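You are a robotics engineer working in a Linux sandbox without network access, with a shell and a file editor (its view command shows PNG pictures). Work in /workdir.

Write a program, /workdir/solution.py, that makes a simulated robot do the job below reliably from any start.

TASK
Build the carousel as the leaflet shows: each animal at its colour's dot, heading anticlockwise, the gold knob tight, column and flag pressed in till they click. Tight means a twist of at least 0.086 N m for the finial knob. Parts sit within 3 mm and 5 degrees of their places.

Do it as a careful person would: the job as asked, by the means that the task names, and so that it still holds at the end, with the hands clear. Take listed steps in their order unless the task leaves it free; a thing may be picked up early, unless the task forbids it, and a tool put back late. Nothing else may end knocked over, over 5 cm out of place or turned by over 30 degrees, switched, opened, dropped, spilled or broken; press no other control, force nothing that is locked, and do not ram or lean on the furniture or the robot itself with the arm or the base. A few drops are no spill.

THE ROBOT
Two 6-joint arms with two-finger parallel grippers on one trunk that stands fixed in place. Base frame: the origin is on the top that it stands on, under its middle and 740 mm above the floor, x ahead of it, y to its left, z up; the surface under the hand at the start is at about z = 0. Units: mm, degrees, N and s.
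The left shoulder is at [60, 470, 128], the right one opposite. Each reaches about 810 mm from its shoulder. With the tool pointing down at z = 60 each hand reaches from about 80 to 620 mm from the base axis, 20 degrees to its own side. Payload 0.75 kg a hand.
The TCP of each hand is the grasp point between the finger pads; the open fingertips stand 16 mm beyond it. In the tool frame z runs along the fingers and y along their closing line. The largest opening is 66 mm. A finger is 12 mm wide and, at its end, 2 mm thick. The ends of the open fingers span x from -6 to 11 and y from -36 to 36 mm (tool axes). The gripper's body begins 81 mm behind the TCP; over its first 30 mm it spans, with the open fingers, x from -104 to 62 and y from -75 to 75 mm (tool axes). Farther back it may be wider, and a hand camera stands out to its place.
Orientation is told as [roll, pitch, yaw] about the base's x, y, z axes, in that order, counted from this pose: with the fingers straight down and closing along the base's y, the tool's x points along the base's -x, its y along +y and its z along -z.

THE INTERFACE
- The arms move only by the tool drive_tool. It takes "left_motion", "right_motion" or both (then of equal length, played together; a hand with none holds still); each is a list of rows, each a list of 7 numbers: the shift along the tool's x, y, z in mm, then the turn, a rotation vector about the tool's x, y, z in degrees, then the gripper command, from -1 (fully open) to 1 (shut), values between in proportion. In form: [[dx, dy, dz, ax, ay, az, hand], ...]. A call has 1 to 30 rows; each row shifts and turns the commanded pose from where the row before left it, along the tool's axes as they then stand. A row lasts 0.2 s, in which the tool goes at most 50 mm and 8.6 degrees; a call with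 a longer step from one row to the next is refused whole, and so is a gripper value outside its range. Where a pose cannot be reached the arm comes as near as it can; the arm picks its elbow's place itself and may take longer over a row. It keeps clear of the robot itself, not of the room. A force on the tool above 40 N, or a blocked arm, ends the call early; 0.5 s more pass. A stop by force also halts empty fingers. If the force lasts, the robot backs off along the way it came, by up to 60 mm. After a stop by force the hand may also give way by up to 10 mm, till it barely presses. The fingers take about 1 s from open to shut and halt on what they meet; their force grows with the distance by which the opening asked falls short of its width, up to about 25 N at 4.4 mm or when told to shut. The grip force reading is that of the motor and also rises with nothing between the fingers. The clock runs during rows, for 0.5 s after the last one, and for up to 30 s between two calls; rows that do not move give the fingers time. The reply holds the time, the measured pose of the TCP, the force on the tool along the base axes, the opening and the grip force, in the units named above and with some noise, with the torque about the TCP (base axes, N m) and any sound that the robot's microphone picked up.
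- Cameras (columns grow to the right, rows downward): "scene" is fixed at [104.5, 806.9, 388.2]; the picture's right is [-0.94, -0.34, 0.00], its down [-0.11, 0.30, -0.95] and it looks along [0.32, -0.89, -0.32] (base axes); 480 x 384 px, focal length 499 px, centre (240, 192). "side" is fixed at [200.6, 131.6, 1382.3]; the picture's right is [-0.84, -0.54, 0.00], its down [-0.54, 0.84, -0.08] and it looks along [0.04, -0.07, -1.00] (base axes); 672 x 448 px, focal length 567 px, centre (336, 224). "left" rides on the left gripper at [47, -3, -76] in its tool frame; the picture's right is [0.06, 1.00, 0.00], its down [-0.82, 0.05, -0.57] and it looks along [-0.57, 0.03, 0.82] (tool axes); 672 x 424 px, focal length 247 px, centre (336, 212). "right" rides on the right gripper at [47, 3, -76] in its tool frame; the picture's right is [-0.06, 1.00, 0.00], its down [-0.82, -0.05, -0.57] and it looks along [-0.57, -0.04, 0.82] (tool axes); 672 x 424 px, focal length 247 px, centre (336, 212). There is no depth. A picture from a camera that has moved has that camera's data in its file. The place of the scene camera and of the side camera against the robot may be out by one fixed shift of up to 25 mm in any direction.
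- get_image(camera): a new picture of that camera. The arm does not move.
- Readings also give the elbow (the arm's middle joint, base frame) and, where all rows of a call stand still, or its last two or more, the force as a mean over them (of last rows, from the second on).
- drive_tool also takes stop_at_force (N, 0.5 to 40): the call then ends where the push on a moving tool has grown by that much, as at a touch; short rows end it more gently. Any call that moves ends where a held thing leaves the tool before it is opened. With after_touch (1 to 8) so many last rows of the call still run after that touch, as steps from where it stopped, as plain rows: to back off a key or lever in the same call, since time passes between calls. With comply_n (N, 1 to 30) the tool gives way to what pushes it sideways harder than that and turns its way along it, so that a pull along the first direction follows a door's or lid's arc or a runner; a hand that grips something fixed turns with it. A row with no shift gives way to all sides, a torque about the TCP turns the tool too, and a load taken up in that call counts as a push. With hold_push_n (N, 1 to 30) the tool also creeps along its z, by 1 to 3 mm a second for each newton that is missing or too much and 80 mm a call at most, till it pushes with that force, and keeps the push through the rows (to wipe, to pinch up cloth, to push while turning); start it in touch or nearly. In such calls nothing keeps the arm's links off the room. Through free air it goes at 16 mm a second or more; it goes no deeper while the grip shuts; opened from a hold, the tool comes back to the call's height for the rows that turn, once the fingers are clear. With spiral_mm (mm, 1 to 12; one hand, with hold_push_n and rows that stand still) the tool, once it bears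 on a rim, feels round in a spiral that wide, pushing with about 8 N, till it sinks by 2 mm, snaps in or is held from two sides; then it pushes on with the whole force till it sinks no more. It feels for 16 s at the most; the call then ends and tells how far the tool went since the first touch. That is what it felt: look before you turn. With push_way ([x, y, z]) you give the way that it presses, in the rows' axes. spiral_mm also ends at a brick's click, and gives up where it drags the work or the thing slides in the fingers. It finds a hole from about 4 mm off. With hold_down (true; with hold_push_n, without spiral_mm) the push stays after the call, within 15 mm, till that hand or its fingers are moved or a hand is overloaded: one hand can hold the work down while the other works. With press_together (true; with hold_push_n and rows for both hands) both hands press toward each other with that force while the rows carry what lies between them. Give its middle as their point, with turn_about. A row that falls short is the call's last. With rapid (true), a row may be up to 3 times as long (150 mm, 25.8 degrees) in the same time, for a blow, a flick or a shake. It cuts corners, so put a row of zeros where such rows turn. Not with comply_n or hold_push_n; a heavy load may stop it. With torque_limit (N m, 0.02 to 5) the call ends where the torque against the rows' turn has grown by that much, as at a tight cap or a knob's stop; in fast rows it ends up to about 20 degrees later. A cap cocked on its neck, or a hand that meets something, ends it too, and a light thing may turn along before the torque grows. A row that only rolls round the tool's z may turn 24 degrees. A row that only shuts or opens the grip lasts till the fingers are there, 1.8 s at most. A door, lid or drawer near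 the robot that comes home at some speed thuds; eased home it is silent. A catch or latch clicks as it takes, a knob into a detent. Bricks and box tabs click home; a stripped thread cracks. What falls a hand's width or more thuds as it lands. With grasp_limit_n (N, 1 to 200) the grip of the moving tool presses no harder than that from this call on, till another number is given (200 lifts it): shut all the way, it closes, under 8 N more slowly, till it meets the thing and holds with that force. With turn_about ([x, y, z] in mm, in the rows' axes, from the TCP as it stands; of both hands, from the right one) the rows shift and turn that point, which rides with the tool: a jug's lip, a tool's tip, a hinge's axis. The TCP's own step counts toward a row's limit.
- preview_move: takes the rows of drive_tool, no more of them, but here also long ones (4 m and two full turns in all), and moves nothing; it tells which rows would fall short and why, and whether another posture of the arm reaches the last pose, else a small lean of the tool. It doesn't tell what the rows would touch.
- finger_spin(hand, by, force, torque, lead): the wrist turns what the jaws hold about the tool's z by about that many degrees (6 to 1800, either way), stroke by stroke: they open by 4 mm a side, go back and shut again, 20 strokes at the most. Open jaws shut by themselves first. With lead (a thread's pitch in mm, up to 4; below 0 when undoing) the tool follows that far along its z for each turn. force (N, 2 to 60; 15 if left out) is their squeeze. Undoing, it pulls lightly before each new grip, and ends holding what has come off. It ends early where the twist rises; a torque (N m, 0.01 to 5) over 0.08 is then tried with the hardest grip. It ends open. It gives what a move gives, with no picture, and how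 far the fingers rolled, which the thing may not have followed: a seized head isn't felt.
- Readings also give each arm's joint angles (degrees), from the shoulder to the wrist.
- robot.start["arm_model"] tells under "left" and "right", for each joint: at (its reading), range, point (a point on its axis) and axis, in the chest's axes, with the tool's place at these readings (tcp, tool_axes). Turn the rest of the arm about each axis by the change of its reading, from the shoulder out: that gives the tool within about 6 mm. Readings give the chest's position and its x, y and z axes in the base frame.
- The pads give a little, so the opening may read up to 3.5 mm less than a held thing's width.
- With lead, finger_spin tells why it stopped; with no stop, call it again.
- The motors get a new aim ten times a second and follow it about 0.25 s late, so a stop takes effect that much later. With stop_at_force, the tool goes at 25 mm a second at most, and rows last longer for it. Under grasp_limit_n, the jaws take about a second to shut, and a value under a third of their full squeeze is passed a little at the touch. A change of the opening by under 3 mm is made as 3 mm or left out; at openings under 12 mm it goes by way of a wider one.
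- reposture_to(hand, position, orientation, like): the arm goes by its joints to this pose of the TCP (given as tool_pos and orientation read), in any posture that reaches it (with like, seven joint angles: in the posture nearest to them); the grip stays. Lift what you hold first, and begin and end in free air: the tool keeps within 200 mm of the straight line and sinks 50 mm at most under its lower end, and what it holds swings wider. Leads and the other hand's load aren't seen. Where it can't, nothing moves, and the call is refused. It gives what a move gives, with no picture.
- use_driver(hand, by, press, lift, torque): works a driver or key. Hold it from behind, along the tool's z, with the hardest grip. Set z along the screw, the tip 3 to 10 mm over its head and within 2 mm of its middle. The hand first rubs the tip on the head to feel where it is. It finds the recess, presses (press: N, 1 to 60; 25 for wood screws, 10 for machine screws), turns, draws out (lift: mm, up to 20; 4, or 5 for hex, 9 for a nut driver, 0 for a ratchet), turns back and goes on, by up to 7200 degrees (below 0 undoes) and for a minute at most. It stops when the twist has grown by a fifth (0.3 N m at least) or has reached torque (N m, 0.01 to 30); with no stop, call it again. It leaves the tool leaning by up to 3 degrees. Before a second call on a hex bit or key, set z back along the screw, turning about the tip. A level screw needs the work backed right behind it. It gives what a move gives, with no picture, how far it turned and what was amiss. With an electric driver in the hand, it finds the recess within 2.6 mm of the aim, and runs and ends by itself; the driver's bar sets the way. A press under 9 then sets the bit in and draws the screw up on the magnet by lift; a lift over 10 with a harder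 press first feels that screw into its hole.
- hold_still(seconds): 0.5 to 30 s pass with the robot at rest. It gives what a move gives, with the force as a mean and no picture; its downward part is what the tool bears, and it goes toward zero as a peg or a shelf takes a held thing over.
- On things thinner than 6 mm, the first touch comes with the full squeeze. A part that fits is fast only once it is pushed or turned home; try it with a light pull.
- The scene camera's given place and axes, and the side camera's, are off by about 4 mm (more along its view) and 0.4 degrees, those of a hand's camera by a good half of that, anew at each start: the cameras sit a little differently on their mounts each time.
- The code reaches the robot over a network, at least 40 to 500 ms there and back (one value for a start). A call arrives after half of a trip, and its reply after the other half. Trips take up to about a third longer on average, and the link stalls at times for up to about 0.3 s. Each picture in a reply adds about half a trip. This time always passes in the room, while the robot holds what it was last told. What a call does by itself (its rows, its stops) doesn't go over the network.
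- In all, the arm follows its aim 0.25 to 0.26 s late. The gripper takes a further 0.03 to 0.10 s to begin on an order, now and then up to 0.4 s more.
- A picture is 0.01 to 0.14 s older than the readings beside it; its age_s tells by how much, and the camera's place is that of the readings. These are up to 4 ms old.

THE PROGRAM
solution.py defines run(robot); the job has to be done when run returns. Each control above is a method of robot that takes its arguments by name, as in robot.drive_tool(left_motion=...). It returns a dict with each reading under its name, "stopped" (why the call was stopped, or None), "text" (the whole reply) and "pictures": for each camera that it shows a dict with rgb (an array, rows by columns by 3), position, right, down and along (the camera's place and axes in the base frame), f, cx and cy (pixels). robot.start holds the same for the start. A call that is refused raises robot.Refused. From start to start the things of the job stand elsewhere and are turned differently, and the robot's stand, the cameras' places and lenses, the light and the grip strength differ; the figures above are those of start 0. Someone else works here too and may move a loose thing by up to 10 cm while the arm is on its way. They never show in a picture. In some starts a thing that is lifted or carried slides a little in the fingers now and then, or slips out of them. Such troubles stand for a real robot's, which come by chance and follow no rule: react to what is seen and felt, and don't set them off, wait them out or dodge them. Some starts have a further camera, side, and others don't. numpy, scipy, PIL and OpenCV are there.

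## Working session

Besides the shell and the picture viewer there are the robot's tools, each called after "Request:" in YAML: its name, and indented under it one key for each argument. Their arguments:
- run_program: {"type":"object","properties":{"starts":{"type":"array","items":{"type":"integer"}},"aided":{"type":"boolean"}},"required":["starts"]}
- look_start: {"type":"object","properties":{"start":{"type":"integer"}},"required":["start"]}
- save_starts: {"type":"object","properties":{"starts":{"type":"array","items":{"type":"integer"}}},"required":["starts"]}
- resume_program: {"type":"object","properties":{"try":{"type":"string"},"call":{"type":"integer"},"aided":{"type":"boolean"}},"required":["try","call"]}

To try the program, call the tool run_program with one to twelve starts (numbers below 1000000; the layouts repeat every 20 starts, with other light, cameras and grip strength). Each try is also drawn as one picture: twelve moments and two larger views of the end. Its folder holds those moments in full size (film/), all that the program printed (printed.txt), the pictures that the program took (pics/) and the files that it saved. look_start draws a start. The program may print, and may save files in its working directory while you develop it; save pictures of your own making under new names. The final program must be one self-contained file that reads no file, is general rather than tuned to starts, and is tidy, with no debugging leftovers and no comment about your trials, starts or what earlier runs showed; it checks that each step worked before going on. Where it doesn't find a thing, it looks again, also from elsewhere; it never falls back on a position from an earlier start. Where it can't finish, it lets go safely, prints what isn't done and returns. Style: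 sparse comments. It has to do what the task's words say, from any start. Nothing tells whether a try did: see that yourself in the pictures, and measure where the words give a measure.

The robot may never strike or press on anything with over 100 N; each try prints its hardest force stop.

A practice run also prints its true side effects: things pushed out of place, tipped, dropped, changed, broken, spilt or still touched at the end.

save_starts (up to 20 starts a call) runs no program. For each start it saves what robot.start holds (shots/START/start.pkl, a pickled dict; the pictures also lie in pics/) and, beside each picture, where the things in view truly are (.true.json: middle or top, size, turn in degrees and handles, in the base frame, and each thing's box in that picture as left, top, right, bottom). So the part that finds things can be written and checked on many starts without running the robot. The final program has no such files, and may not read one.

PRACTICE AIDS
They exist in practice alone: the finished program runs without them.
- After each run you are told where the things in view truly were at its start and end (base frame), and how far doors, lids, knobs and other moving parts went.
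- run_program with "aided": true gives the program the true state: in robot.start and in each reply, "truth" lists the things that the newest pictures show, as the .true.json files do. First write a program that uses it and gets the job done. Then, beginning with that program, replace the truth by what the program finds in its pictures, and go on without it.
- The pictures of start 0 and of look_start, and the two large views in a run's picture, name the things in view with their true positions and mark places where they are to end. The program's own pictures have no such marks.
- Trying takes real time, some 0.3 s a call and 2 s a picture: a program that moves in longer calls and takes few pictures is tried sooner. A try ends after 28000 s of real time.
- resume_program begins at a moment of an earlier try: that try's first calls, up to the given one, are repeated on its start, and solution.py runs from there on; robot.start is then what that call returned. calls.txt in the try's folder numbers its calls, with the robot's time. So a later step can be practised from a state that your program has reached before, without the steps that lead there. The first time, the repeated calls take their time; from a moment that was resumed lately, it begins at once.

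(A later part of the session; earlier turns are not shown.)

```bash
cd /workdir && wc -l dev/*.py && ls runs
```

```text
     6 dev/build.py
     8 dev/cl.py
    11 dev/d1.py
    14 dev/d2.py
    22 dev/d3.py
    84 dev/devlog.py
    55 dev/explore_base.py
    15 dev/fitdbg.py
    11 dev/g1.py
     8 dev/g2.py
     7 dev/g3.py
    12 dev/g4.py
   253 dev/geom.py
    16 dev/ins.py
    13 dev/k1.py
     7 dev/k2.py
    18 dev/k3.py
    13 dev/k4.py
    12 dev/k5.py
    14 dev/k6.py
     9 dev/k7.py
     7 dev/k8.py
    18 dev/k9.py
    45 dev/kin.py
    41 dev/kin1.py
    14 dev/kin2.py
   186 dev/kit.py
   124 dev/kit_v1.py
   124 dev/mock.py
    13 dev/mont.py
   366 dev/motion.py
   316 dev/motion_v1.py
    68 dev/off.py
    17 dev/ov.py
    41 dev/p1.py
    12 dev/pg.py
    14 dev/pl1.py
    60 dev/pl2.py
    36 dev/pl3.py
   114 dev/plan.py
    64 dev/refine.py
    13 dev/rend.py
    33 dev/sc.py
   192 dev/sight.py
    92 dev/sight_v1.py
   661 dev/task.py
    18 dev/tr2.py
    20 dev/tru.py
    73 dev/vis0.py
   361 dev/world.py
   348 dev/world_v1.py
    51 dev/x1.py
    55 dev/x10.py
    57 dev/x2.py
    27 dev/x3.py
     9 dev/x4.py
    18 dev/x5.py
    26 dev/x6.py
    21 dev/x7.py
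    85 dev/x8.py
    14 dev/x9.py
    10 dev/xm.py
    11 dev/z1.py
    29 dev/z2.py
    13 dev/z3.py
    12 dev/zoom.py
  4537 total
002_start0
003_start0
004_start0
005_start0
005_start25
006_start0
007_start0
008_start1
008_start10
008_start11
008_start7
009_start0
010_start0
011_start0
012_start0
012_start1
012_start7
013_start0
013_start1
013_start10
013_start11
013_start4
013_start7
014_start0
014_start1
014_start2
014_start3
015_start0
015_start1
015_start2
015_start3
016_start10
016_start11
016_start17
016_start2
016_start3
016_start5
017_start106
017_start108
017_start109
017_start111
017_start112
017_start113
017_start114
017_start117
018_start106
018_start108
018_start111
018_start112
018_start113
018_start117
```

```bash
cd /workdir/dev && cat geom.py kin.py kit.py
```

```text
import functools
import itertools

import cv2
import numpy as np
from scipy.sparse.csgraph import dijkstra
from scipy.spatial import ConvexHull, cKDTree
from scipy.spatial.transform import Rotation

UP = np.array([0.0, 0.0, 1.0])
DOWN_POSE = np.diag([-1.0, 1.0, -1.0])


# ---------------------------------------------------------------- poses

def rot(vec):
    return cv2.Rodrigues(np.asarray(vec, float))[0]


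def rotvec(R):
    return Rotation.from_matrix(R).as_rotvec()


def rz(deg):
    return rot(UP * np.radians(deg))


def pose(p=(0, 0, 0), R=None):
    T = np.eye(4)
    T[:3, 3] = p
    if R is not None:
        T[:3, :3] = R
    return T


def inv(T):
    return pose(-T[:3, :3].T @ T[:3, 3], T[:3, :3].T)


def apply(T, X):
    return np.asarray(X, float) @ T[:3, :3].T + T[:3, 3]


def nudge(T, d):
    """T shifted by d[:3] and turned about its own origin by d[3:], in the outer axes."""
    return pose(T[:3, 3] + d[:3], rot(d[3:]) @ T[:3, :3])


def between(A, B):
    """The nudge that takes A to B."""
    return np.r_[B[:3, 3] - A[:3, 3], rotvec(B[:3, :3] @ A[:3, :3].T)]


def blend(A, B, share):
    return nudge(A, between(A, B) * share)


def above(T, by):
    return pose(UP * by) @ T


def behind(T, by):
    return T @ pose(-UP * by)


def leaning(p, heading, lean):
    """A tool pose whose camera faces the heading, with the fingers swung that way by the lean."""
    return pose(p, rz(heading) @ rot([0, -np.radians(lean), 0]) @ DOWN_POSE)


def yaw_of(T):
    return np.degrees(np.arctan2(T[1, 0] - T[0, 1], T[0, 0] + T[1, 1]))


def turned_like(T, other):
    """T turned about its own z till it matches the other pose best."""
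    return T @ pose(R=rz(yaw_of(inv(T) @ other)))


def tilt_of(T):
    return np.degrees(np.arccos(np.clip(T[2, 2], -1, 1)))


def wrap(deg, period=360.0):
    return (deg + period / 2) % period - period / 2


def polar(r, deg):
    a = np.radians(deg)
    return np.stack([r * np.cos(a), r * np.sin(a)], -1)


def unit(v):
    return v / np.maximum(np.linalg.norm(v, axis=-1, keepdims=True), 1e-9)


def norm(v):
    return float(np.linalg.norm(v))


def apart(A, B, mm, deg):
    """How far two poses differ, in steps of that shift or that turn."""
    d = between(A, B)
    return max(norm(d[:3]) / mm, np.degrees(norm(d[3:])) / deg)


def spread(mm, deg):
    """The covariance of a nudge with these standard deviations."""
    return np.diag(np.r_[np.broadcast_to(mm, 3), np.radians(np.broadcast_to(deg, 3))] ** 2)


# ---------------------------------------------------------------- solids

def slab(o, D, lo, hi):
    with np.errstate(divide='ignore', invalid='ignore'):
        a, b = (lo - o) / D, (hi - o) / D
    return np.minimum(a, b), np.maximum(a, b)


class Cone:
    """A frustum along z, perhaps with painted sectors: (count, first middle, width, paint)."""

    def __init__(self, r0, r1, z0, z1, paint, at=(0, 0), sectors=None):
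        self.r0, self.r1, self.z0, self.z1 = r0, r1, z0, z1
        self.paint, self.sectors = paint, sectors
        self.at = np.array([at[0], at[1], 0.0])
        self.slope = (r1 - r0) / (z1 - z0)
        self.middle = self.at + UP * (z0 + z1) / 2
        self.size = np.hypot(max(r0, r1), (z1 - z0) / 2)

    def hit(self, o, D):
        o = o - self.at
        ta, tb = slab(o[2], D[:, 2], self.z0, self.z1)
        r, dr = self.r0 + self.slope * (o[2] - self.z0), self.slope * D[:, 2]
        a = D[:, 0] ** 2 + D[:, 1] ** 2 - dr ** 2
        b = D[:, :2] @ o[:2] - r * dr
        c = o[:2] @ o[:2] - r * r
        with np.errstate(divide='ignore', invalid='ignore'):
            t = (-b - np.sqrt(b * b - a * c)) / a
            t = np.where(a * ta * ta + 2 * b * ta + c <= 0, ta, t)
            return np.where((t >= ta) & (t <= tb) & (t > 0), t, np.inf)

    def paint_at(self, X):
        if not self.sectors:
            return self.paint
        count, first, width, paint = self.sectors
        off = wrap(np.degrees(np.arctan2(X[:, 1], X[:, 0])) - first, 360 / count)
        return np.where(abs(off) < width / 2, paint, self.paint)

    def points(self):
        n = int(np.hypot(self.z1 - self.z0, self.r1 - self.r0) / 4) + 2
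        rings = zip(np.linspace(self.r0, self.r1, n), np.linspace(self.z0, self.z1, n))
        return self.at + [[*polar(r, a), z] for r, z in rings for a in np.arange(0, 360, 360 / max(6, int(1.5 * r)))]

    def curves(self, o, step):
        out = []
        for r, z in [(self.r0, self.z0), (self.r1, self.z1)][int(self.z1 - self.z0 < 0.3):]:
            a = np.linspace(0, 360, max(12, int(6.3 * r / step)), endpoint=False)
            out.append((np.c_[polar(r, a), z + 0 * a], np.c_[polar(1, a + 90), 0 * a]))
        n = int(np.hypot(self.z1 - self.z0, self.r1 - self.r0) / step + 0.5)
        if n:
            z = self.z0 + (np.arange(n) + 0.5) / n * (self.z1 - self.z0)
            r = self.r0 + self.slope * (z - self.z0)
            o = o - self.at
            c = (self.r0 + self.slope * (o[2] - self.z0)) / max(norm(o[:2]), 1e-6)
            sides = []
            if abs(c) < 1:
                sides = list(np.degrees(np.arctan2(o[1], o[0]) + np.arccos(c) * np.array([1, -1])))
            if self.sectors:
                count, first, width, _ = self.sectors
                sides += [first + k * 360 / count + s * width / 2 for k in range(count) for s in (1, -1)]
            for a in sides:
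                out.append((np.c_[polar(r, a), z], np.tile(unit(np.r_[polar(self.slope, a), 1]), (n, 1))))
        return np.vstack([x for x, _ in out]) + self.at, np.vstack([t for _, t in out])


class Plate:
    """A polygon (further loops are holes) drawn out from lo to hi; axes names its u, v and depth."""
    FINE = 4

    def __init__(self, loops, lo, hi, paint, axes='xyz'):
        self.loops = [np.array(loop, float).reshape(-1, 2) for loop in loops]
        self.paint = paint
        self.M = np.eye(3)[['xyz'.index(a) for a in axes]]
        self.lo = np.r_[self.loops[0].min(0), lo]
        self.hi = np.r_[self.loops[0].max(0), hi]
        self.middle = (self.lo + self.hi) / 2 @ self.M
        self.size = norm(self.hi - self.lo) / 2
        w, h = ((self.hi - self.lo)[:2] * self.FINE + 2).astype(int)
        self.mask = np.zeros((h, w), np.uint8)
        cv2.fillPoly(self.mask, [np.rint((p - self.lo[:2]) * self.FINE).astype(np.int32) for p in self.loops], 1)

    def hit(self, o, D):
        o, D = self.M @ o, D @ self.M.T
        ta, tb = slab(o, D, self.lo, self.hi)
        ta, tb = ta.max(1), tb.min(1)
        out = np.full(len(D), np.inf)
        k = np.flatnonzero((ta <= tb) & (ta > 0))
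        t = ta[k, None] + (tb - ta)[k, None] * np.linspace(0, 1, 12)
        uv = np.rint((o[:2] - self.lo[:2] + t[..., None] * D[k, None, :2]) * self.FINE).astype(int)
        out[k] = np.where(self.mask[uv[..., 1], uv[..., 0]], t, np.inf).min(1)
        return out

    def paint_at(self, X):
        return self.paint

    def points(self):
        loop = self.loops[0]
        rim = np.vstack([np.linspace(a, b, int(norm(b - a) / 4) + 2)[1:] for a, b in zip(loop, np.roll(loop, -1, 0))])
        inner = np.argwhere(self.mask[::28, ::28])[:, ::-1] * 28 / self.FINE + self.lo[:2]
        depths = np.linspace(self.lo[2], self.hi[2], int((self.hi[2] - self.lo[2]) / 6) + 2)
        return np.array([[*p, w] for p in np.vstack([rim, inner]) for w in depths]) @ self.M

    def curves(self, o, step):
        X, T = [], []
        o, depth = self.M @ o, self.hi[2] - self.lo[2]
        for loop in self.loops:
            side = np.roll(loop, -1, 0) - loop
            length = np.linalg.norm(side, axis=1)
            ends = np.cumsum(length)
            s = np.linspace(0, ends[-1], max(12, int(ends[-1] / step)), endpoint=False) + step / 3
            k = np.searchsorted(ends, s % ends[-1])
            along = s % ends[-1] - (ends - length)[k]
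            way = unit(side)
            sharp = (way * np.roll(way, 1, 0)).sum(1) < 0.7
            keep = ~(sharp[k] & (along < 1) | np.roll(sharp, -1)[k] & (length[k] - along < 1))
            P = (loop[k] + way[k] * along[:, None])[keep]
            for w in [self.lo[2], self.hi[2]][int(depth < 0.3):]:
                X.append(np.c_[P, np.full(len(P), w)])
                T.append(np.c_[way[k][keep], np.zeros(len(P))])
            facing = side[:, 0] * (o[1] - loop[:, 1]) > side[:, 1] * (o[0] - loop[:, 0])
            n = int(depth / step)
            for corner in loop[facing != np.roll(facing, 1)] if n else []:
                X.append(np.c_[np.tile(corner, (n, 1)), self.lo[2] + (np.arange(n) + 0.5) / n * depth])
                T.append(np.tile(UP, (n, 1)))
        return np.vstack(X) @ self.M, np.vstack(T) @ self.M


def rect(x0, x1, y0, y1):
    return np.array([[x0, y0], [x1, y0], [x1, y1], [x0, y1]], float)


def block(x0, x1, y0, y1, z0, z1, paint):
    return Plate([rect(x0, x1, y0, y1)], z0, z1, paint)


def oval(u, v, a, b=None):
    return polar(1.003, np.linspace(0, 360, 32, endpoint=False)) * [a, b or a] + [u, v]


def bar(u0, v0, u1, v1, r):
    half = np.degrees(np.arctan2(v1 - v0, u1 - u0)) + np.linspace(-90, 90, 9)
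    return np.vstack([polar(r, half) + [u1, v1], polar(r, half + 180) + [u0, v0]])
from geom import *


# ---------------------------------------------------------------- arms

class Chain:
    """An arm's geometry. Joints: azimuth, shoulder, elbow, forearm roll, wrist pitch, wrist roll (radians)."""
    LOW = np.radians([-170, -85, 14, -150, 15, -166])
    HIGH = np.radians([170, 78, 140, 150, 121, 166])

    def __init__(self, model, chest):
        point = np.array(model['point'], float) + chest
        self.shoulder = point[1]
        self.upper = norm(point[3] - point[1])
        self.fore = norm(point[5] - point[3])
        self.hand = norm(np.array(model['tcp']) + chest - point[5])

    def joints(self, T):
        """The joint angles for a tool pose; beyond reach the elbow's angle comes out as zero."""
        d = T[:3, 3] - self.hand * T[:3, 2] - self.shoulder
        far = min(norm(d), self.upper + self.fore)
        azimuth = np.arctan2(d[1], d[0])
        elbow = np.arccos(np.clip((far ** 2 - self.upper ** 2 - self.fore ** 2) / (2 * self.upper * self.fore), -1, 1))
        shoulder = np.arctan2(norm(d[:2]), d[2]) - np.arctan2(self.fore * np.sin(elbow),
                                                              self.upper + self.fore * np.cos(elbow))
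        W = (rot(UP * azimuth) @ rot([0, shoulder + elbow, 0])).T @ T[:3, :3]
        return np.array([azimuth, shoulder, elbow, np.arctan2(W[1, 2], W[0, 2]),
                         np.arccos(np.clip(W[2, 2], -1, 1)), np.arctan2(W[2, 1], -W[2, 0])])

    def frames(self, q):
        """A point on each joint's axis, the axes and the tool's pose."""
        R, p, points, axes = np.eye(3), self.shoulder, [], []
        for angle, k, length in zip(q, (2, 1, 1, 2, 1, 2), (0, self.upper, self.fore, 0, 0, self.hand)):
            points.append(p)
            axes.append(R[:, k])
            R = R @ rot(np.eye(3)[k] * angle)
            p = p + length * R[:, 2]
        return np.array(points), np.array(axes), pose(p, R)

    def tool(self, q):
        return self.frames(q)[2]

    def room(self, q):
        """Degrees left to the nearest joint limit."""
        return np.degrees(min((q - self.LOW).min(), (self.HIGH - q).min()))
from kin import *


# ---------------------------------------------------------------- the kit

ANY, BLACK, HOLE, WOOD, RED, WHITE, YELLOW, GOLD, BLUE, PALE, GREEN, MOSS, ORANGE, HAND, BAND = range(15)
VAGUE = (BAND,)
SHADES = np.log(12 + np.array([
    (185, 165, 138), (35, 32, 30), (85, 55, 30), (220, 170, 105), (150, 30, 28), (205, 192, 172), (200, 150, 22),
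    (165, 118, 38), (45, 82, 132), (110, 130, 145), (95, 155, 108), (45, 85, 52), (195, 88, 30), (30, 27, 24),
    (170, 90, 50)], float))


def contrast(a, b):
    """Weights on log RGB that tell paint b from paint a, mostly by hue, and the step to expect."""
    step = SHADES[b] - SHADES[a]
    grey = step.mean(-1, keepdims=True)
    dark = np.isin(a, (BLACK, HOLE, MOSS, HAND)) | np.isin(b, (BLACK, HOLE, MOSS, HAND))
    weights = unit(np.where(dark[:, None], grey + 0 * step, step - 0.85 * grey))
    vague = np.isin(a, VAGUE) | np.isin(b, VAGUE)
    return weights, np.where(vague, 0, (weights * step).sum(-1))


class Grip:
    """A way to hold a part: the tool's pose in the part's frame; final if the part can be mounted so."""

    def __init__(self, T, width, cost, final):
        self.T, self.width, self.cost, self.final = T, width, cost, final


def grips(points, pad, width, best, leans, headings=range(0, 360, 15), final=True):
    """The earlier points and the leans near the best one are preferred."""
    return [Grip(behind(leaning(point, heading, lean), pad), width, 0.5 * i + abs(abs(lean) - best) / 20, final)
            for i, point in enumerate(points) for heading in headings for lean in leans]


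ON_END, X_UP, Y_UP, Y_DOWN, UPSIDE_DOWN = (rot(np.radians(turn)) for turn in
                                           ((0, 0, 0), (0, -90, 0), (90, 0, 0), (-90, 0, 0), (180, 0, 0)))


class Kind:
    """A part's shape and how to handle it.

    It looks the same after a turn by period (0: round) and much the same after the twins' turns. It takes the
    upright grips where it stands and the side grips where it lies in one of its falls. Depth is how far it sinks
    into its seat, and rise how far over the seat's mouth it is brought first.
    """

    def __init__(self, pieces, period, twins=(), span=None, step=15, holder=(), upright=(), falls=(), side=(),
                 stands=True, depth=0.0, rise=25.0):
        self.pieces, self.holder, self.period, self.step = pieces, list(holder), period, step
        self.twins, self.span = [pose(R=rz(yaw)) for yaw in twins], span or period or 1
        self.upright_grips, self.side_grips, self.falls, self.stands = upright, side, falls, stands
        self.depth, self.rise = depth, rise
        cloud = np.vstack([piece.points() for piece in pieces])
        self.cloud = cloud[np.unique(np.rint(cloud / 3.5), axis=0, return_index=True)[1]]
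        self.middle = UP * cloud[:, 2].max() / 2
        self.hull = cloud[ConvexHull(cloud).vertices]

    def resting(self, R):
        """That attitude, on the ground and with the part's middle over the origin."""
        return pose(-np.r_[(R @ self.middle)[:2], (self.hull @ R[2]).min()], R)

    def standing(self):
        return [pose(R=rz(yaw)) for yaw in np.arange(0, self.span, self.step)]

    def lying(self):
        return [self.resting(rz(yaw) @ R) for R in self.falls for yaw in range(0, 360, 15)]


DECK = 40.0
TRAY_FLOOR = 4.0
DOTS = ORANGE, GREEN, BLACK, BLUE


def plinth():
    rim, square, long, wide, hole, dot = 89.4, 11.3, 18.3, 7.2, 5.3, 7.9
    pieces = [Cone(90, 90, 0, DECK - 0.15, BAND), Cone(rim, rim, DECK - 0.15, DECK, WOOD),
              block(-square, square, -square, square, DECK, DECK + 0.05, HOLE)]
    for k, paint in enumerate(DOTS):
        pieces += [Cone(dot, dot, DECK + 0.25, DECK + 0.45, paint, polar(76, 90 * k)),
                   Cone(hole, hole, DECK, DECK + 0.05, HOLE, polar(75, 90 * k + 45)),
                   Plate([rect(55 - wide, 55 + wide, -long, long) @ rz(90 * k)[:2, :2].T], DECK, DECK + 0.05, HOLE)]
    return pieces


def animal(paint, shapes, mark, marks):
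    """Heads along x, with the origin under the middle of its tab."""
    long, wide, thick = 17.4, 6.8, 7.0
    legs = [rect(-18.0, -9.4, 21, 40), rect(4.9, 13.8, 21, 40)]
    pieces = ([block(-long, long, -wide, wide, 0, 20.7, paint)]
              + [Plate([shape], -thick, thick, paint, 'xzy') for shape in legs + shapes]
              + [Plate([shape], y, y + 0.15, mark, 'xzy') for shape in marks for y in (-thick - 0.15, thick)])
    rails = [block(-17, 17, y, y + 5, 0, 8, BAND) for y in (-12.5, 7.5)]
    ways = [grip for heading, side in ((0, 1), (180, -1)) for lean in range(-40, 56, 5)
            for grip in grips([(-2 - 6 * side * np.sign(lean), 0, 47)], 8, 2 * thick, 30, [lean], [heading])]
    by_tab = [grip for y in (-1, 1) for lean, z in ((45, 6), (50, 7), (55, 8), (90, 10), (-90, 10))
              for grip in grips([(0, 1.5 * y * (lean == abs(lean)), z)], 16, 2 * long, 50, [lean], [-90 * y], False)]
    return Kind(pieces, 360, twins=[180], holder=rails, upright=ways, falls=(Y_UP, Y_DOWN), side=by_tab, depth=18.0)


def tiger():
    return animal(ORANGE, [bar(-11.2, 45.2, 7.9, 45.2, 9.0), oval(17.6, 54.3, 10.0, 8.9), oval(13.7, 64.0, 3.0),
                           bar(-17.8, 47.4, -25.3, 54.6, 2.5), bar(-25.1, 53.9, -25.2, 64.0, 2.5)],
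                  BLACK, [rect(-13.3, -10.6, 44.0, 52.8) + [7 * k, 0] for k in range(3)])


def elephant():
    return animal(BLUE, [oval(-3.1, 46.5, 18.6, 14.8), oval(14.7, 54.4, 10.9, 10.9), bar(23.2, 52.0, 26.9, 33.8, 3.4)],
                  PALE, [oval(8.8, 52.6, 6.0, 9.1)])


def turtle():
    spots = [oval(-13.9 + 11 * k, 37.4, 4.4) for k in range(3)] + [oval(-7.9 + 10 * k, 48.3, 4.4) for k in range(2)]
    return animal(GREEN, [oval(-2.9, 28.7, 21.9, 28.4)[:17], oval(23.0, 45.3, 6.8, 5.4),
                          bar(13.3, 31.7, 22.1, 43.2, 3.3)], MOSS, spots)


def tapir():
    return animal(BLACK, [oval(-3.4, 46.7, 19.4, 13.4), oval(16.7, 48.1, 9.5, 7.1), bar(22.5, 47.6, 27.3, 41.2, 2.9),
                          oval(12.5, 59.8, 2.8, 4.3)],
                  WHITE, [oval(-9.3, 48.7, 11.9, 10.1)])


STRIPES = 26.9 + 15.1 * np.arange(-1, 6)
ASLANT = 45, 55, 70, 90, -45, -55, -70, -90


def pole():
    pieces = ([Cone(5, 5, 0, 112, WHITE), Cone(5, 2.2, 112, 118, WHITE)]
              + [Cone(5.05, 5.05, z - 3.5, z + 3.5, RED) for z in STRIPES[1:-1]])
    return Kind(pieces, 0, holder=[Cone(9, 9, 0, 22, BAND)], stands=False, depth=18.0,
                upright=grips([(0, 0, 75), (0, 0, 95)], 4, 10, 35, (20, 35, 50)), falls=[X_UP],
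                side=[grip for lean in ASLANT
                      for grip in grips([(0, 0, 75)], 15.5 if abs(lean) < 60 else 13, 10, 55, [lean], [0, 180])])


PEG, SHOULDER, HUB_TOP, KNOB_TOP = 17.6, 103.6, 39.6, 23.6
SQUARE_PEG = block(-10.9, 10.9, -10.9, 10.9, 0, PEG, WOOD)


def column():
    """Its peg stays a vague round till its turn is known."""
    body, flange, dowel = 12.9, 15.9, 6.0
    pieces = [Cone(15, 15, 0, PEG, BAND), Cone(flange, flange, PEG, 25.6, YELLOW), Cone(body, body, 20, 98, YELLOW),
              Cone(flange, flange, 95.9, SHOULDER, YELLOW), Cone(dowel, dowel, SHOULDER, 155.2, WOOD)]
    return Kind(pieces, 0, holder=[Cone(19, 19, 0, 16, BAND)], depth=PEG,
                upright=grips([(0, 0, SHOULDER + 12)], 8, 2 * dowel, 15, (5, 15, 25)),
                falls=[X_UP], side=grips([(0, 0, 55)], 8, 2 * body, 50, ASLANT, [0, 180]))


def canopy():
    a = np.linspace(0, 360, 96, endpoint=False)
    holes = [oval(*polar(75, 45 + 90 * k), 6.2) for k in range(4)]
    stripes = 8, -11.25, 22.5, WHITE
    plate, knee, waist, hub, bore = 8.0, 40.6, 15.1, 16.8, 6.4
    pieces = [Plate([polar(85.6 + 4.0 * abs(np.cos(np.radians(6 * a))), a)] + holes, 0, plate, RED),
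              Cone(62.8, knee, plate, waist, RED, sectors=stripes), Cone(knee, 15, waist, 28.9, RED, sectors=stripes),
              Cone(hub, hub, 26, HUB_TOP, RED), Cone(bore, bore, 39.65, 39.75, BLACK)]
    ways = grips([(0, 0, 35)], 11, 2 * hub, 10, (0, 10, 20, 30))
    return Kind(pieces, 90, twins=[45], span=45, step=5, upright=ways, depth=51.6, rise=18)


def knob():
    base, rim, neck, bore = 14.9, 11.8, 11.0, 3.6
    pieces = [Cone(base, base, 0, rim, GOLD), Cone(base, 13.6, rim, 15.0, GOLD), Cone(neck, neck, 12, KNOB_TOP, GOLD),
              Cone(bore, bore, 23.65, 23.75, BLACK)]
    ways = grips([(0, 0, 9)], 11, 2 * base, 10, (0, 10, 20, 30))
    aslant = (grips([(0, 0, 8)], 13, 2 * base, 50, (50, 90, -90), (0, 180), final=False)
              + grips([(0, 0, 7)], 11, 2 * base, 130, (130, -130), range(0, 360, 30), final=False))
    return Kind(pieces, 0, upright=ways, falls=(X_UP, UPSIDE_DOWN), side=aslant, depth=6.0, rise=16)


def flag():
    collar, stick, half, low = 7.8, 2.5, 1.5, 7.6
    pieces = [Cone(3, 3, 0, low, WOOD), Cone(collar, collar, low, 18.4, BLUE), Cone(stick, stick, 17, 47.2, WOOD),
              Plate([[(2, 30.6), (25.0, 38.0), (2, 45.6)]], -half, half, BLUE, 'xzy')]
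    by_stick = [grip for lean in (10, 20, 30, 40, -10, -20, -30)
                for grip in grips([(0, 0, 20.6 + polar(1, abs(lean)) @ [5, 7])], 11, 2 * stick, 20, [lean], [0, 180])]
    return Kind(pieces, 360, step=24, holder=[Cone(8, 8, 0, 7, BAND)], stands=False, depth=low, rise=18, upright=by_stick,
                falls=(Y_UP, Y_DOWN), side=grips([(0, 0, 15.5)], 13.5, 2 * collar, 50, ASLANT, range(60, 301, 15)))


PLINTH = Kind(plinth(), 360, span=90, step=6)
ANIMALS = {'tiger': tiger(), 'turtle': turtle(), 'tapir': tapir(), 'elephant': elephant()}
COLUMN, POLE, CANOPY, KNOB, FLAG = column(), pole(), canopy(), knob(), flag()
```

```bash
cd /workdir/dev && cat world.py
```

```text
from kit import *


# ---------------------------------------------------------------- estimate

def skew(v):
    return np.array([[0, -v[2], v[1]], [v[2], 0, -v[0]], [-v[1], v[0], 0]])


def twists_at(p, R):
    """Twists, taken at the base's origin, of shifts along and turns about the axes R at p."""
    return np.block([[R, skew(p) @ R], [np.zeros((3, 3)), R]])


class Belief:
    """One Gaussian over the errors of the arms, the cameras and the things' poses."""

    def __init__(self):
        self.P = np.zeros((0, 0))
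        self.nodes = []

    def add(self, node, cov):
        n = len(self.P)
        node.cols = slice(n, n + len(cov))
        self.P = np.pad(self.P, (0, len(cov)))
        self.nodes.append(node)
        self.loosen(node, cov)

    def loosen(self, node, cov, keep=1.0):
        self.P[node.cols] *= keep
        self.P[:, node.cols] *= keep
        self.P[node.cols, node.cols] += cov

    def step(self, dx):
        for node in self.nodes:
            node.shift(dx[node.cols])

    def slope(self, thing, other):
        """How the thing, seen from the other, is nudged by each unknown."""
        J = np.zeros((6, len(self.P)))
        thing.add_twists(J, 1)
        if other:
            other.add_twists(J, -1)
        J[:3] -= skew(thing.T[:3, 3]) @ J[3:]
        return J

    def doubt(self, thing, other, loose=()):
        """The covariance of the thing as seen from the other, with the play of these things added."""
        G = self.slope(thing, other)
        return G @ self.P @ G.T + sum(G[:, node.cols] @ node.play @ G[:, node.cols].T for node in loose)

    def update(self, thing, other, T, info):
        """Takes in that the thing is at T as seen from the other, with that information matrix."""
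        start = other.T
        seen, total = inv(start) @ T, np.zeros(len(self.P))
        for _ in range(3):
            turn = np.kron(np.eye(2), other.T[:3, :3] @ start[:3, :3].T)
            G, L = self.slope(thing, other), turn @ info @ turn.T
            K = self.P @ G.T @ np.linalg.solve(np.eye(6) + L @ G @ self.P @ G.T, L)
            dx = K @ (between(thing.T, other.T @ seen) + G @ total) - total
            self.step(dx)
            total += dx
        self.P -= K @ G @ self.P
        self.P = (self.P + self.P.T) / 2


class Node:
    """A frame with an uncertain pose in its parent's frame."""

    def __init__(self, belief, cov, local=None, parent=None):
        self.belief, self.parent = belief, parent
        self.local = np.eye(4) if local is None else local
        belief.add(self, cov)

    @property
    def T(self):
        return self.parent.T @ self.local if self.parent else self.local

    def shift(self, d):
        self.local = nudge(self.local, d)

    def add_twists(self, J, sign):
        if self.parent:
            self.parent.add_twists(J, sign)
        J[:, self.cols] += sign * twists_at(self.T[:3, 3], self.parent.T[:3, :3] if self.parent else np.eye(3))


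class Tool:
    """A hand's true pose: its reading, put right for joint offsets, sag and the arm's seat."""

    def __init__(self, belief, chain):
        self.chain, self.x = chain, np.zeros(14)
        self.read = self.known = None
        belief.add(self, np.diag(np.r_[np.radians([2.5] * 6 + [1.0] * 5), 1.0, 1.0, 1.0] ** 2))

    def model(self, read):
        q = self.chain.joints(read)
        points, axes, _ = self.chain.frames(q)
        lever = np.cross(axes, apply(read, [-10, 0, -120]) - points)[:, 2] / 1000
        gains = np.c_[np.eye(6), np.diag(lever)[:, 1:5], np.eye(6)[1] * np.sin(q[1]) * 0.3]
        bent = self.chain.frames(q + gains @ self.x[:11])
        T = pose(self.x[11:]) @ bent[2] @ inv(self.chain.tool(q)) @ read
        return T, np.c_[np.r_[np.cross(bent[0], bent[1]).T, bent[1].T] @ gains, np.eye(6)[:, :3]]

    def reading_for(self, T):
        read = T
        for _ in range(3):
            read = read @ inv(self.model(read)[0]) @ T
        return read

    def set(self, read):
        self.read, self.known = read, None

    @property
    def T(self):
        self.known = self.known or self.model(self.read)
        return self.known[0]

    def shift(self, d):
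        self.x, self.known = self.x + d, None

    def add_twists(self, J, sign):
        self.known = self.known or self.model(self.read)
        J[:, self.cols] += sign * self.known[1]


class Thing(Node):
    def __init__(self, belief, name, kind):
        super().__init__(belief, spread(1, 1))
        self.name, self.kind, self.pieces = name, kind, kind.pieces + kind.holder
        self.found = self.missed = self.built = False
        self.play = spread(1, 1)

    def put(self, T, play, parent=None, pivot=None):
        """Sets the pose anew; play is how it may come to differ, in the parent's axes and about the pivot."""
        self.parent, self.found = parent, True
        self.local = inv(parent.T) @ T if parent else T
        lever = np.eye(6) if pivot is None else twists_at(pivot - self.local[:3, 3], np.eye(3))
        self.play = lever @ play @ lever.T
        self.belief.loosen(self, self.play, 0)

    @property
    def middle(self):
        return apply(self.T, self.kind.middle)


# ---------------------------------------------------------------- pictures

GAMMA = 2.2


def picture_pose(picture):
    U, _, V = np.linalg.svd(np.c_[picture['right'], picture['down'], picture['along']])
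    return pose(picture['position'], U @ V)


class View:
    def __init__(self, picture, node):
        self.rgb = np.asarray(picture['rgb'], np.float32)
        self.light = 255 * (self.rgb / 255) ** GAMMA
        self.soft = cv2.GaussianBlur(np.log(self.rgb + 12), (0, 0), 1.2)
        self.f, self.centre = picture['f'], np.array([picture['cx'], picture['cy']]) - 0.5
        self.corner = np.array(self.rgb.shape[1::-1]) - 1
        self.node, self.covered = node, None

    def project(self, X):
        Y = apply(inv(self.node.T), X)
        return Y[..., :2] / np.maximum(Y[..., 2:], 1) * self.f + self.centre

    def shows(self, uv, border=4):
        return (uv > border).all(-1) & (uv < self.corner - border).all(-1)

    def cover(self, bodies):
        """Marks what these bodies take up of the picture."""
        grid = np.stack(np.meshgrid(*[np.arange(0, n + 4, 4) for n in self.corner]), -1)
        who = cast(bodies, self.node.T[:3, 3], self.rays(grid.reshape(-1, 2)))[2]
        self.covered = (who >= 0).reshape(grid.shape[:2])

    def free(self, uv):
        cell = np.clip(uv / 4 + 0.5, 0, self.corner // 4).astype(int)
        return self.shows(uv) & ~self.covered[cell[..., 1], cell[..., 0]]

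    def rays(self, uv):
        return unit(np.c_[(uv - self.centre) / self.f, np.ones(len(uv))]) @ self.node.T[:3, :3].T

    def slopes(self, X, n, origin):
        """Pixels that the points move along n as their body is nudged about the origin."""
        C = self.node.T
        Y = apply(inv(C), X)
        g = np.c_[n, -(n * Y[:, :2]).sum(1) / Y[:, 2]] * (self.f / Y[:, 2:]) @ C[:3, :3].T
        return np.c_[g, np.cross(X - origin, g)]


class Prospect(View):
    """What a camera would take in from another pose."""

    def __init__(self, view, T):
        self.f, self.centre, self.corner = view.f, view.centre, view.corner
        self.node, self.T = self, T


def sample(image, uv):
    flat = uv.reshape(-1, uv.shape[-2], 2).astype(np.float32)
    out = cv2.remap(image, flat, None, cv2.INTER_LINEAR, borderMode=cv2.BORDER_REPLICATE)
    return out.reshape(uv.shape[:-1] + (3,))


def cast(bodies, eye, D):
    """Depth, paint and number of the body that each ray meets first."""
    depth, paint, who = np.full(len(D), np.inf), np.full(len(D), ANY), np.full(len(D), -1)
    for i, (pieces, T) in enumerate(bodies):
        o, rays = apply(inv(T), eye), D @ T[:3, :3]
        m = np.array([piece.middle for piece in pieces]) - o
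        near = np.maximum(m @ rays.T, 0) ** 2 > ((m * m).sum(1) - [piece.size ** 2 for piece in pieces])[:, None]
        for j in np.flatnonzero(near.any(1)):
            k = np.flatnonzero(near[j])
            t = pieces[j].hit(o, rays[k])
            nearer = t < depth[k]
            k = k[nearer]
            depth[k], who[k] = t[nearer], i
            paint[k] = pieces[j].paint_at(o + rays[k] * depth[k, None])
    return depth, paint, who


def edge_weight(count):
    """What one of so many border points tells, in pixels to the power of -2."""
    return 1 / (0.3 ** 2 * (2 + count / 40))


class Edges:
    """Points on those colour borders of a body that a view should show."""

    def __init__(self, view, pieces, T, others, side=1.5, gap=3.5, border=4):
        eye = view.node.T[:3, 3]
        o = apply(inv(T), eye)
        curves = [p.curves(o, max(1.0, gap * norm(p.middle - o) / view.f)) for p in pieces if p.paint not in VAGUE]
        X, way = np.vstack([c[0] for c in curves]), np.vstack([c[1] for c in curves])
        uv = view.project(apply(T, X))
        k = view.shows(uv, border)
        X, uv = X[k], uv[k]
        W = apply(T, X)
        n = unit(view.project(apply(T, X + 0.1 * way[k])) - uv)[:, ::-1] * [-1, 1]
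        across = np.array([-side, side, 0, -side - 3, side + 3])
        rays = view.rays((uv[:, None] + across[:, None] * n[:, None]).reshape(-1, 2))
        depth, paint, who = [a.reshape(-1, 5) for a in cast([(pieces, T)] + others, eye, rays)]
        nearer = np.linalg.norm(W - eye, axis=1)[:, None] - depth
        k = (who[:, :2] == 0).any(1) & (nearer[:, 2] < 2.5) & ~((who != 0) & (nearer > 4))[:, :2].any(1)
        k &= ~((paint == HAND) & (who != 0)).any(1)
        self.weights, size = contrast(paint[:, 0], paint[:, 1])
        k &= size > 0.2
        self.X, self.n, self.weights = X[k], n[k], self.weights[k] / size[k, None]
        self.backed = (who[k, :2] >= 0).all(1)

    def __len__(self):
        return len(self.X)

    def strength(self, view, uv, k, side):
        step = sample(view.soft, uv + side * self.n[k]) - sample(view.soft, uv - side * self.n[k])
        return np.clip((step * self.weights[k]).sum(-1), -0.4, 0.7)

    def few(self, count):
        return np.linspace(0, len(self) - 1, min(count, len(self))).astype(int)

    def match(self, view, uv, span):
        """Offsets along the normals to the borders that the picture shows, and where there is one."""
        s = np.arange(-span - 3, span + 3.1, 0.5)
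        line = uv[:, None] + s[:, None] * self.n[:, None]
        along = (self.n[:, ::-1] * [-1, 1])[:, None]
        C = sum(sample(view.light, line + j * along) for j in (-1, 0, 1)) / 3
        level = (np.log(255 * (C / 255) ** (1 / GAMMA) + 12) * self.weights[:, None]).sum(-1)
        step, s = level[:, 9:-3] - level[:, 3:-9], s[6:-6]
        peak = np.pad((step[:, 1:-1] >= step[:, :-2]) & (step[:, 1:-1] > step[:, 2:]), ((0, 0), (1, 1)))
        score = (peak & (step > 0.25)) * np.minimum(step, 0.7) * np.exp(-0.5 * (s / (0.8 * span)) ** 2)
        j, rows = score.argmax(1), np.arange(len(uv))
        window = C[rows[:, None], j[:, None] + np.arange(2, 11)]
        window = window - window[:, :1]
        mix = (window * window[:, -1:]).sum(-1) / np.maximum((window[:, -1:] ** 2).sum(-1), 0.01)
        return s[j] + 2.25 - 0.5 * np.clip(mix, -0.1, 1.1).sum(1), score[rows, j] > 0


class Fit:
    """A body's pose in one view, found from a guess and its covariance."""
    FLOOR = spread(0.12, 0.08)

    def __init__(self, view, pieces, guess, doubt, others, rng):
        self.T, self.quality = guess, 0.0
        edges = Edges(view, pieces, self.T, others)
        self.count = len(edges)
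        if self.count < 12:
            return
        prior = np.linalg.inv(doubt)
        self.grope(view, edges, doubt, rng)
        for i, span in enumerate((6, 5, 4, 3, 2.5, 2, 2)):
            if i in (2, 5) and apart(drawn, self.T, 0.5, 1) > 1 or i == 0:
                edges, drawn = Edges(view, pieces, self.T, others), self.T
            self.count = len(edges)
            if self.count < 12:
                return
            W = apply(self.T, edges.X)
            offset, found = edges.match(view, view.project(W), span)
            J, d = view.slopes(W, edges.n, self.T[:3, 3]), np.zeros(6)
            for scale in (span / 2, span / 4, span / 4):
                w = found / (1 + ((offset - J @ d) / scale) ** 2) ** 2 * edge_weight(self.count)
                info, pull = J.T @ (w[:, None] * J), J.T @ (w * offset)
                d = np.linalg.solve(info + prior, pull + prior @ between(self.T, guess))
            origin, self.T = self.T, nudge(self.T, d)
        self.edges, self.good = edges, found & (abs(offset - J @ d) < 0.9)
        self.quality = self.good.mean()
        self.seen = nudge(origin, np.linalg.solve(info + 0.01 * prior, pull + 0.01 * prior @ d))
        self.info = np.linalg.solve(np.eye(6) + info @ self.FLOOR, info)

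    @property
    def merit(self):
        return self.quality * self.count / (self.count + 8)

    def grope(self, view, edges, doubt, rng):
        """Tries random poses within the doubt, ever closer round the best so far."""
        k = edges.few(90)
        root, guess = np.linalg.cholesky(doubt), self.T
        arm = edges.X[k] @ guess[:3, :3].T
        blur = np.sqrt(np.mean((view.slopes(arm + guess[:3, 3], edges.n[k], guess[:3, 3]) @ root) ** 2) * 6)
        best, scale = np.zeros(6), 1.3
        while blur * scale > 1.5:
            z = best + scale * np.r_[np.zeros((1, 6)), rng.normal(size=(int(min(2500, 150 * blur * scale)), 6))]
            d = z @ root.T
            X = guess[:3, 3] + d[:, None, :3] + arm @ Rotation.from_rotvec(d[:, 3:]).as_matrix().transpose(0, 2, 1)
            uv = view.project(X)
            score = (edges.strength(view, uv, k, np.clip(0.4 * blur * scale, 2, 3.5)) * view.shows(uv)).mean(1)
            best, scale = z[np.argmax(score - 0.003 * (z * z).sum(1))], scale * 0.45
        self.T = nudge(guess, root @ best)


def scan(view, pieces, rests, centre, reach, keep):
    """The likeliest poses within reach of a centre, for the given ways to rest."""
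    hits, count = [], int(np.ceil(reach / 60))
    tile = 2 * reach / count
    shifts = np.array([(x, y, 0) for x, y in itertools.product(np.arange(-tile / 2, tile / 2, 3.5), repeat=2)])
    for ij in itertools.product(np.arange(count) - (count - 1) / 2, repeat=2):
        middle = centre + tile * np.r_[ij, 0]
        near = shifts[on_table(middle + shifts) & view.shows(view.project(middle + shifts), -40)]
        for rest in rests if len(near) else []:
            T = pose(middle) @ rest
            edges = Edges(view, pieces, T, [], side=2, gap=5, border=-120)
            if len(edges) < 10:
                continue
            k = edges.few(50)
            uv = view.project(apply(T, edges.X[k]) + near[:, None])
            free = view.free(uv)
            score = (edges.strength(view, uv, k, 2.5) * free).sum(1) / (0.5 * free.sum(1) + 0.5 * len(k) + 6)
            for _ in range(2):
                hits.append((score.max(), pose(near[score.argmax()]) @ T))
                score[np.linalg.norm(near - near[score.argmax()], axis=1) < 25] = -1
    best = []
    for _, T in sorted(hits, key=lambda hit: -hit[0])[:200]:
        if len(best) < keep and all(apart(T, B, 12, 20) > 1 for B in best):
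            best.append(T)
    return best


def on_table(X):
    return (X[..., 0] > 60) & (X[..., 0] < 500) & (abs(X[..., 1]) < 620)
```

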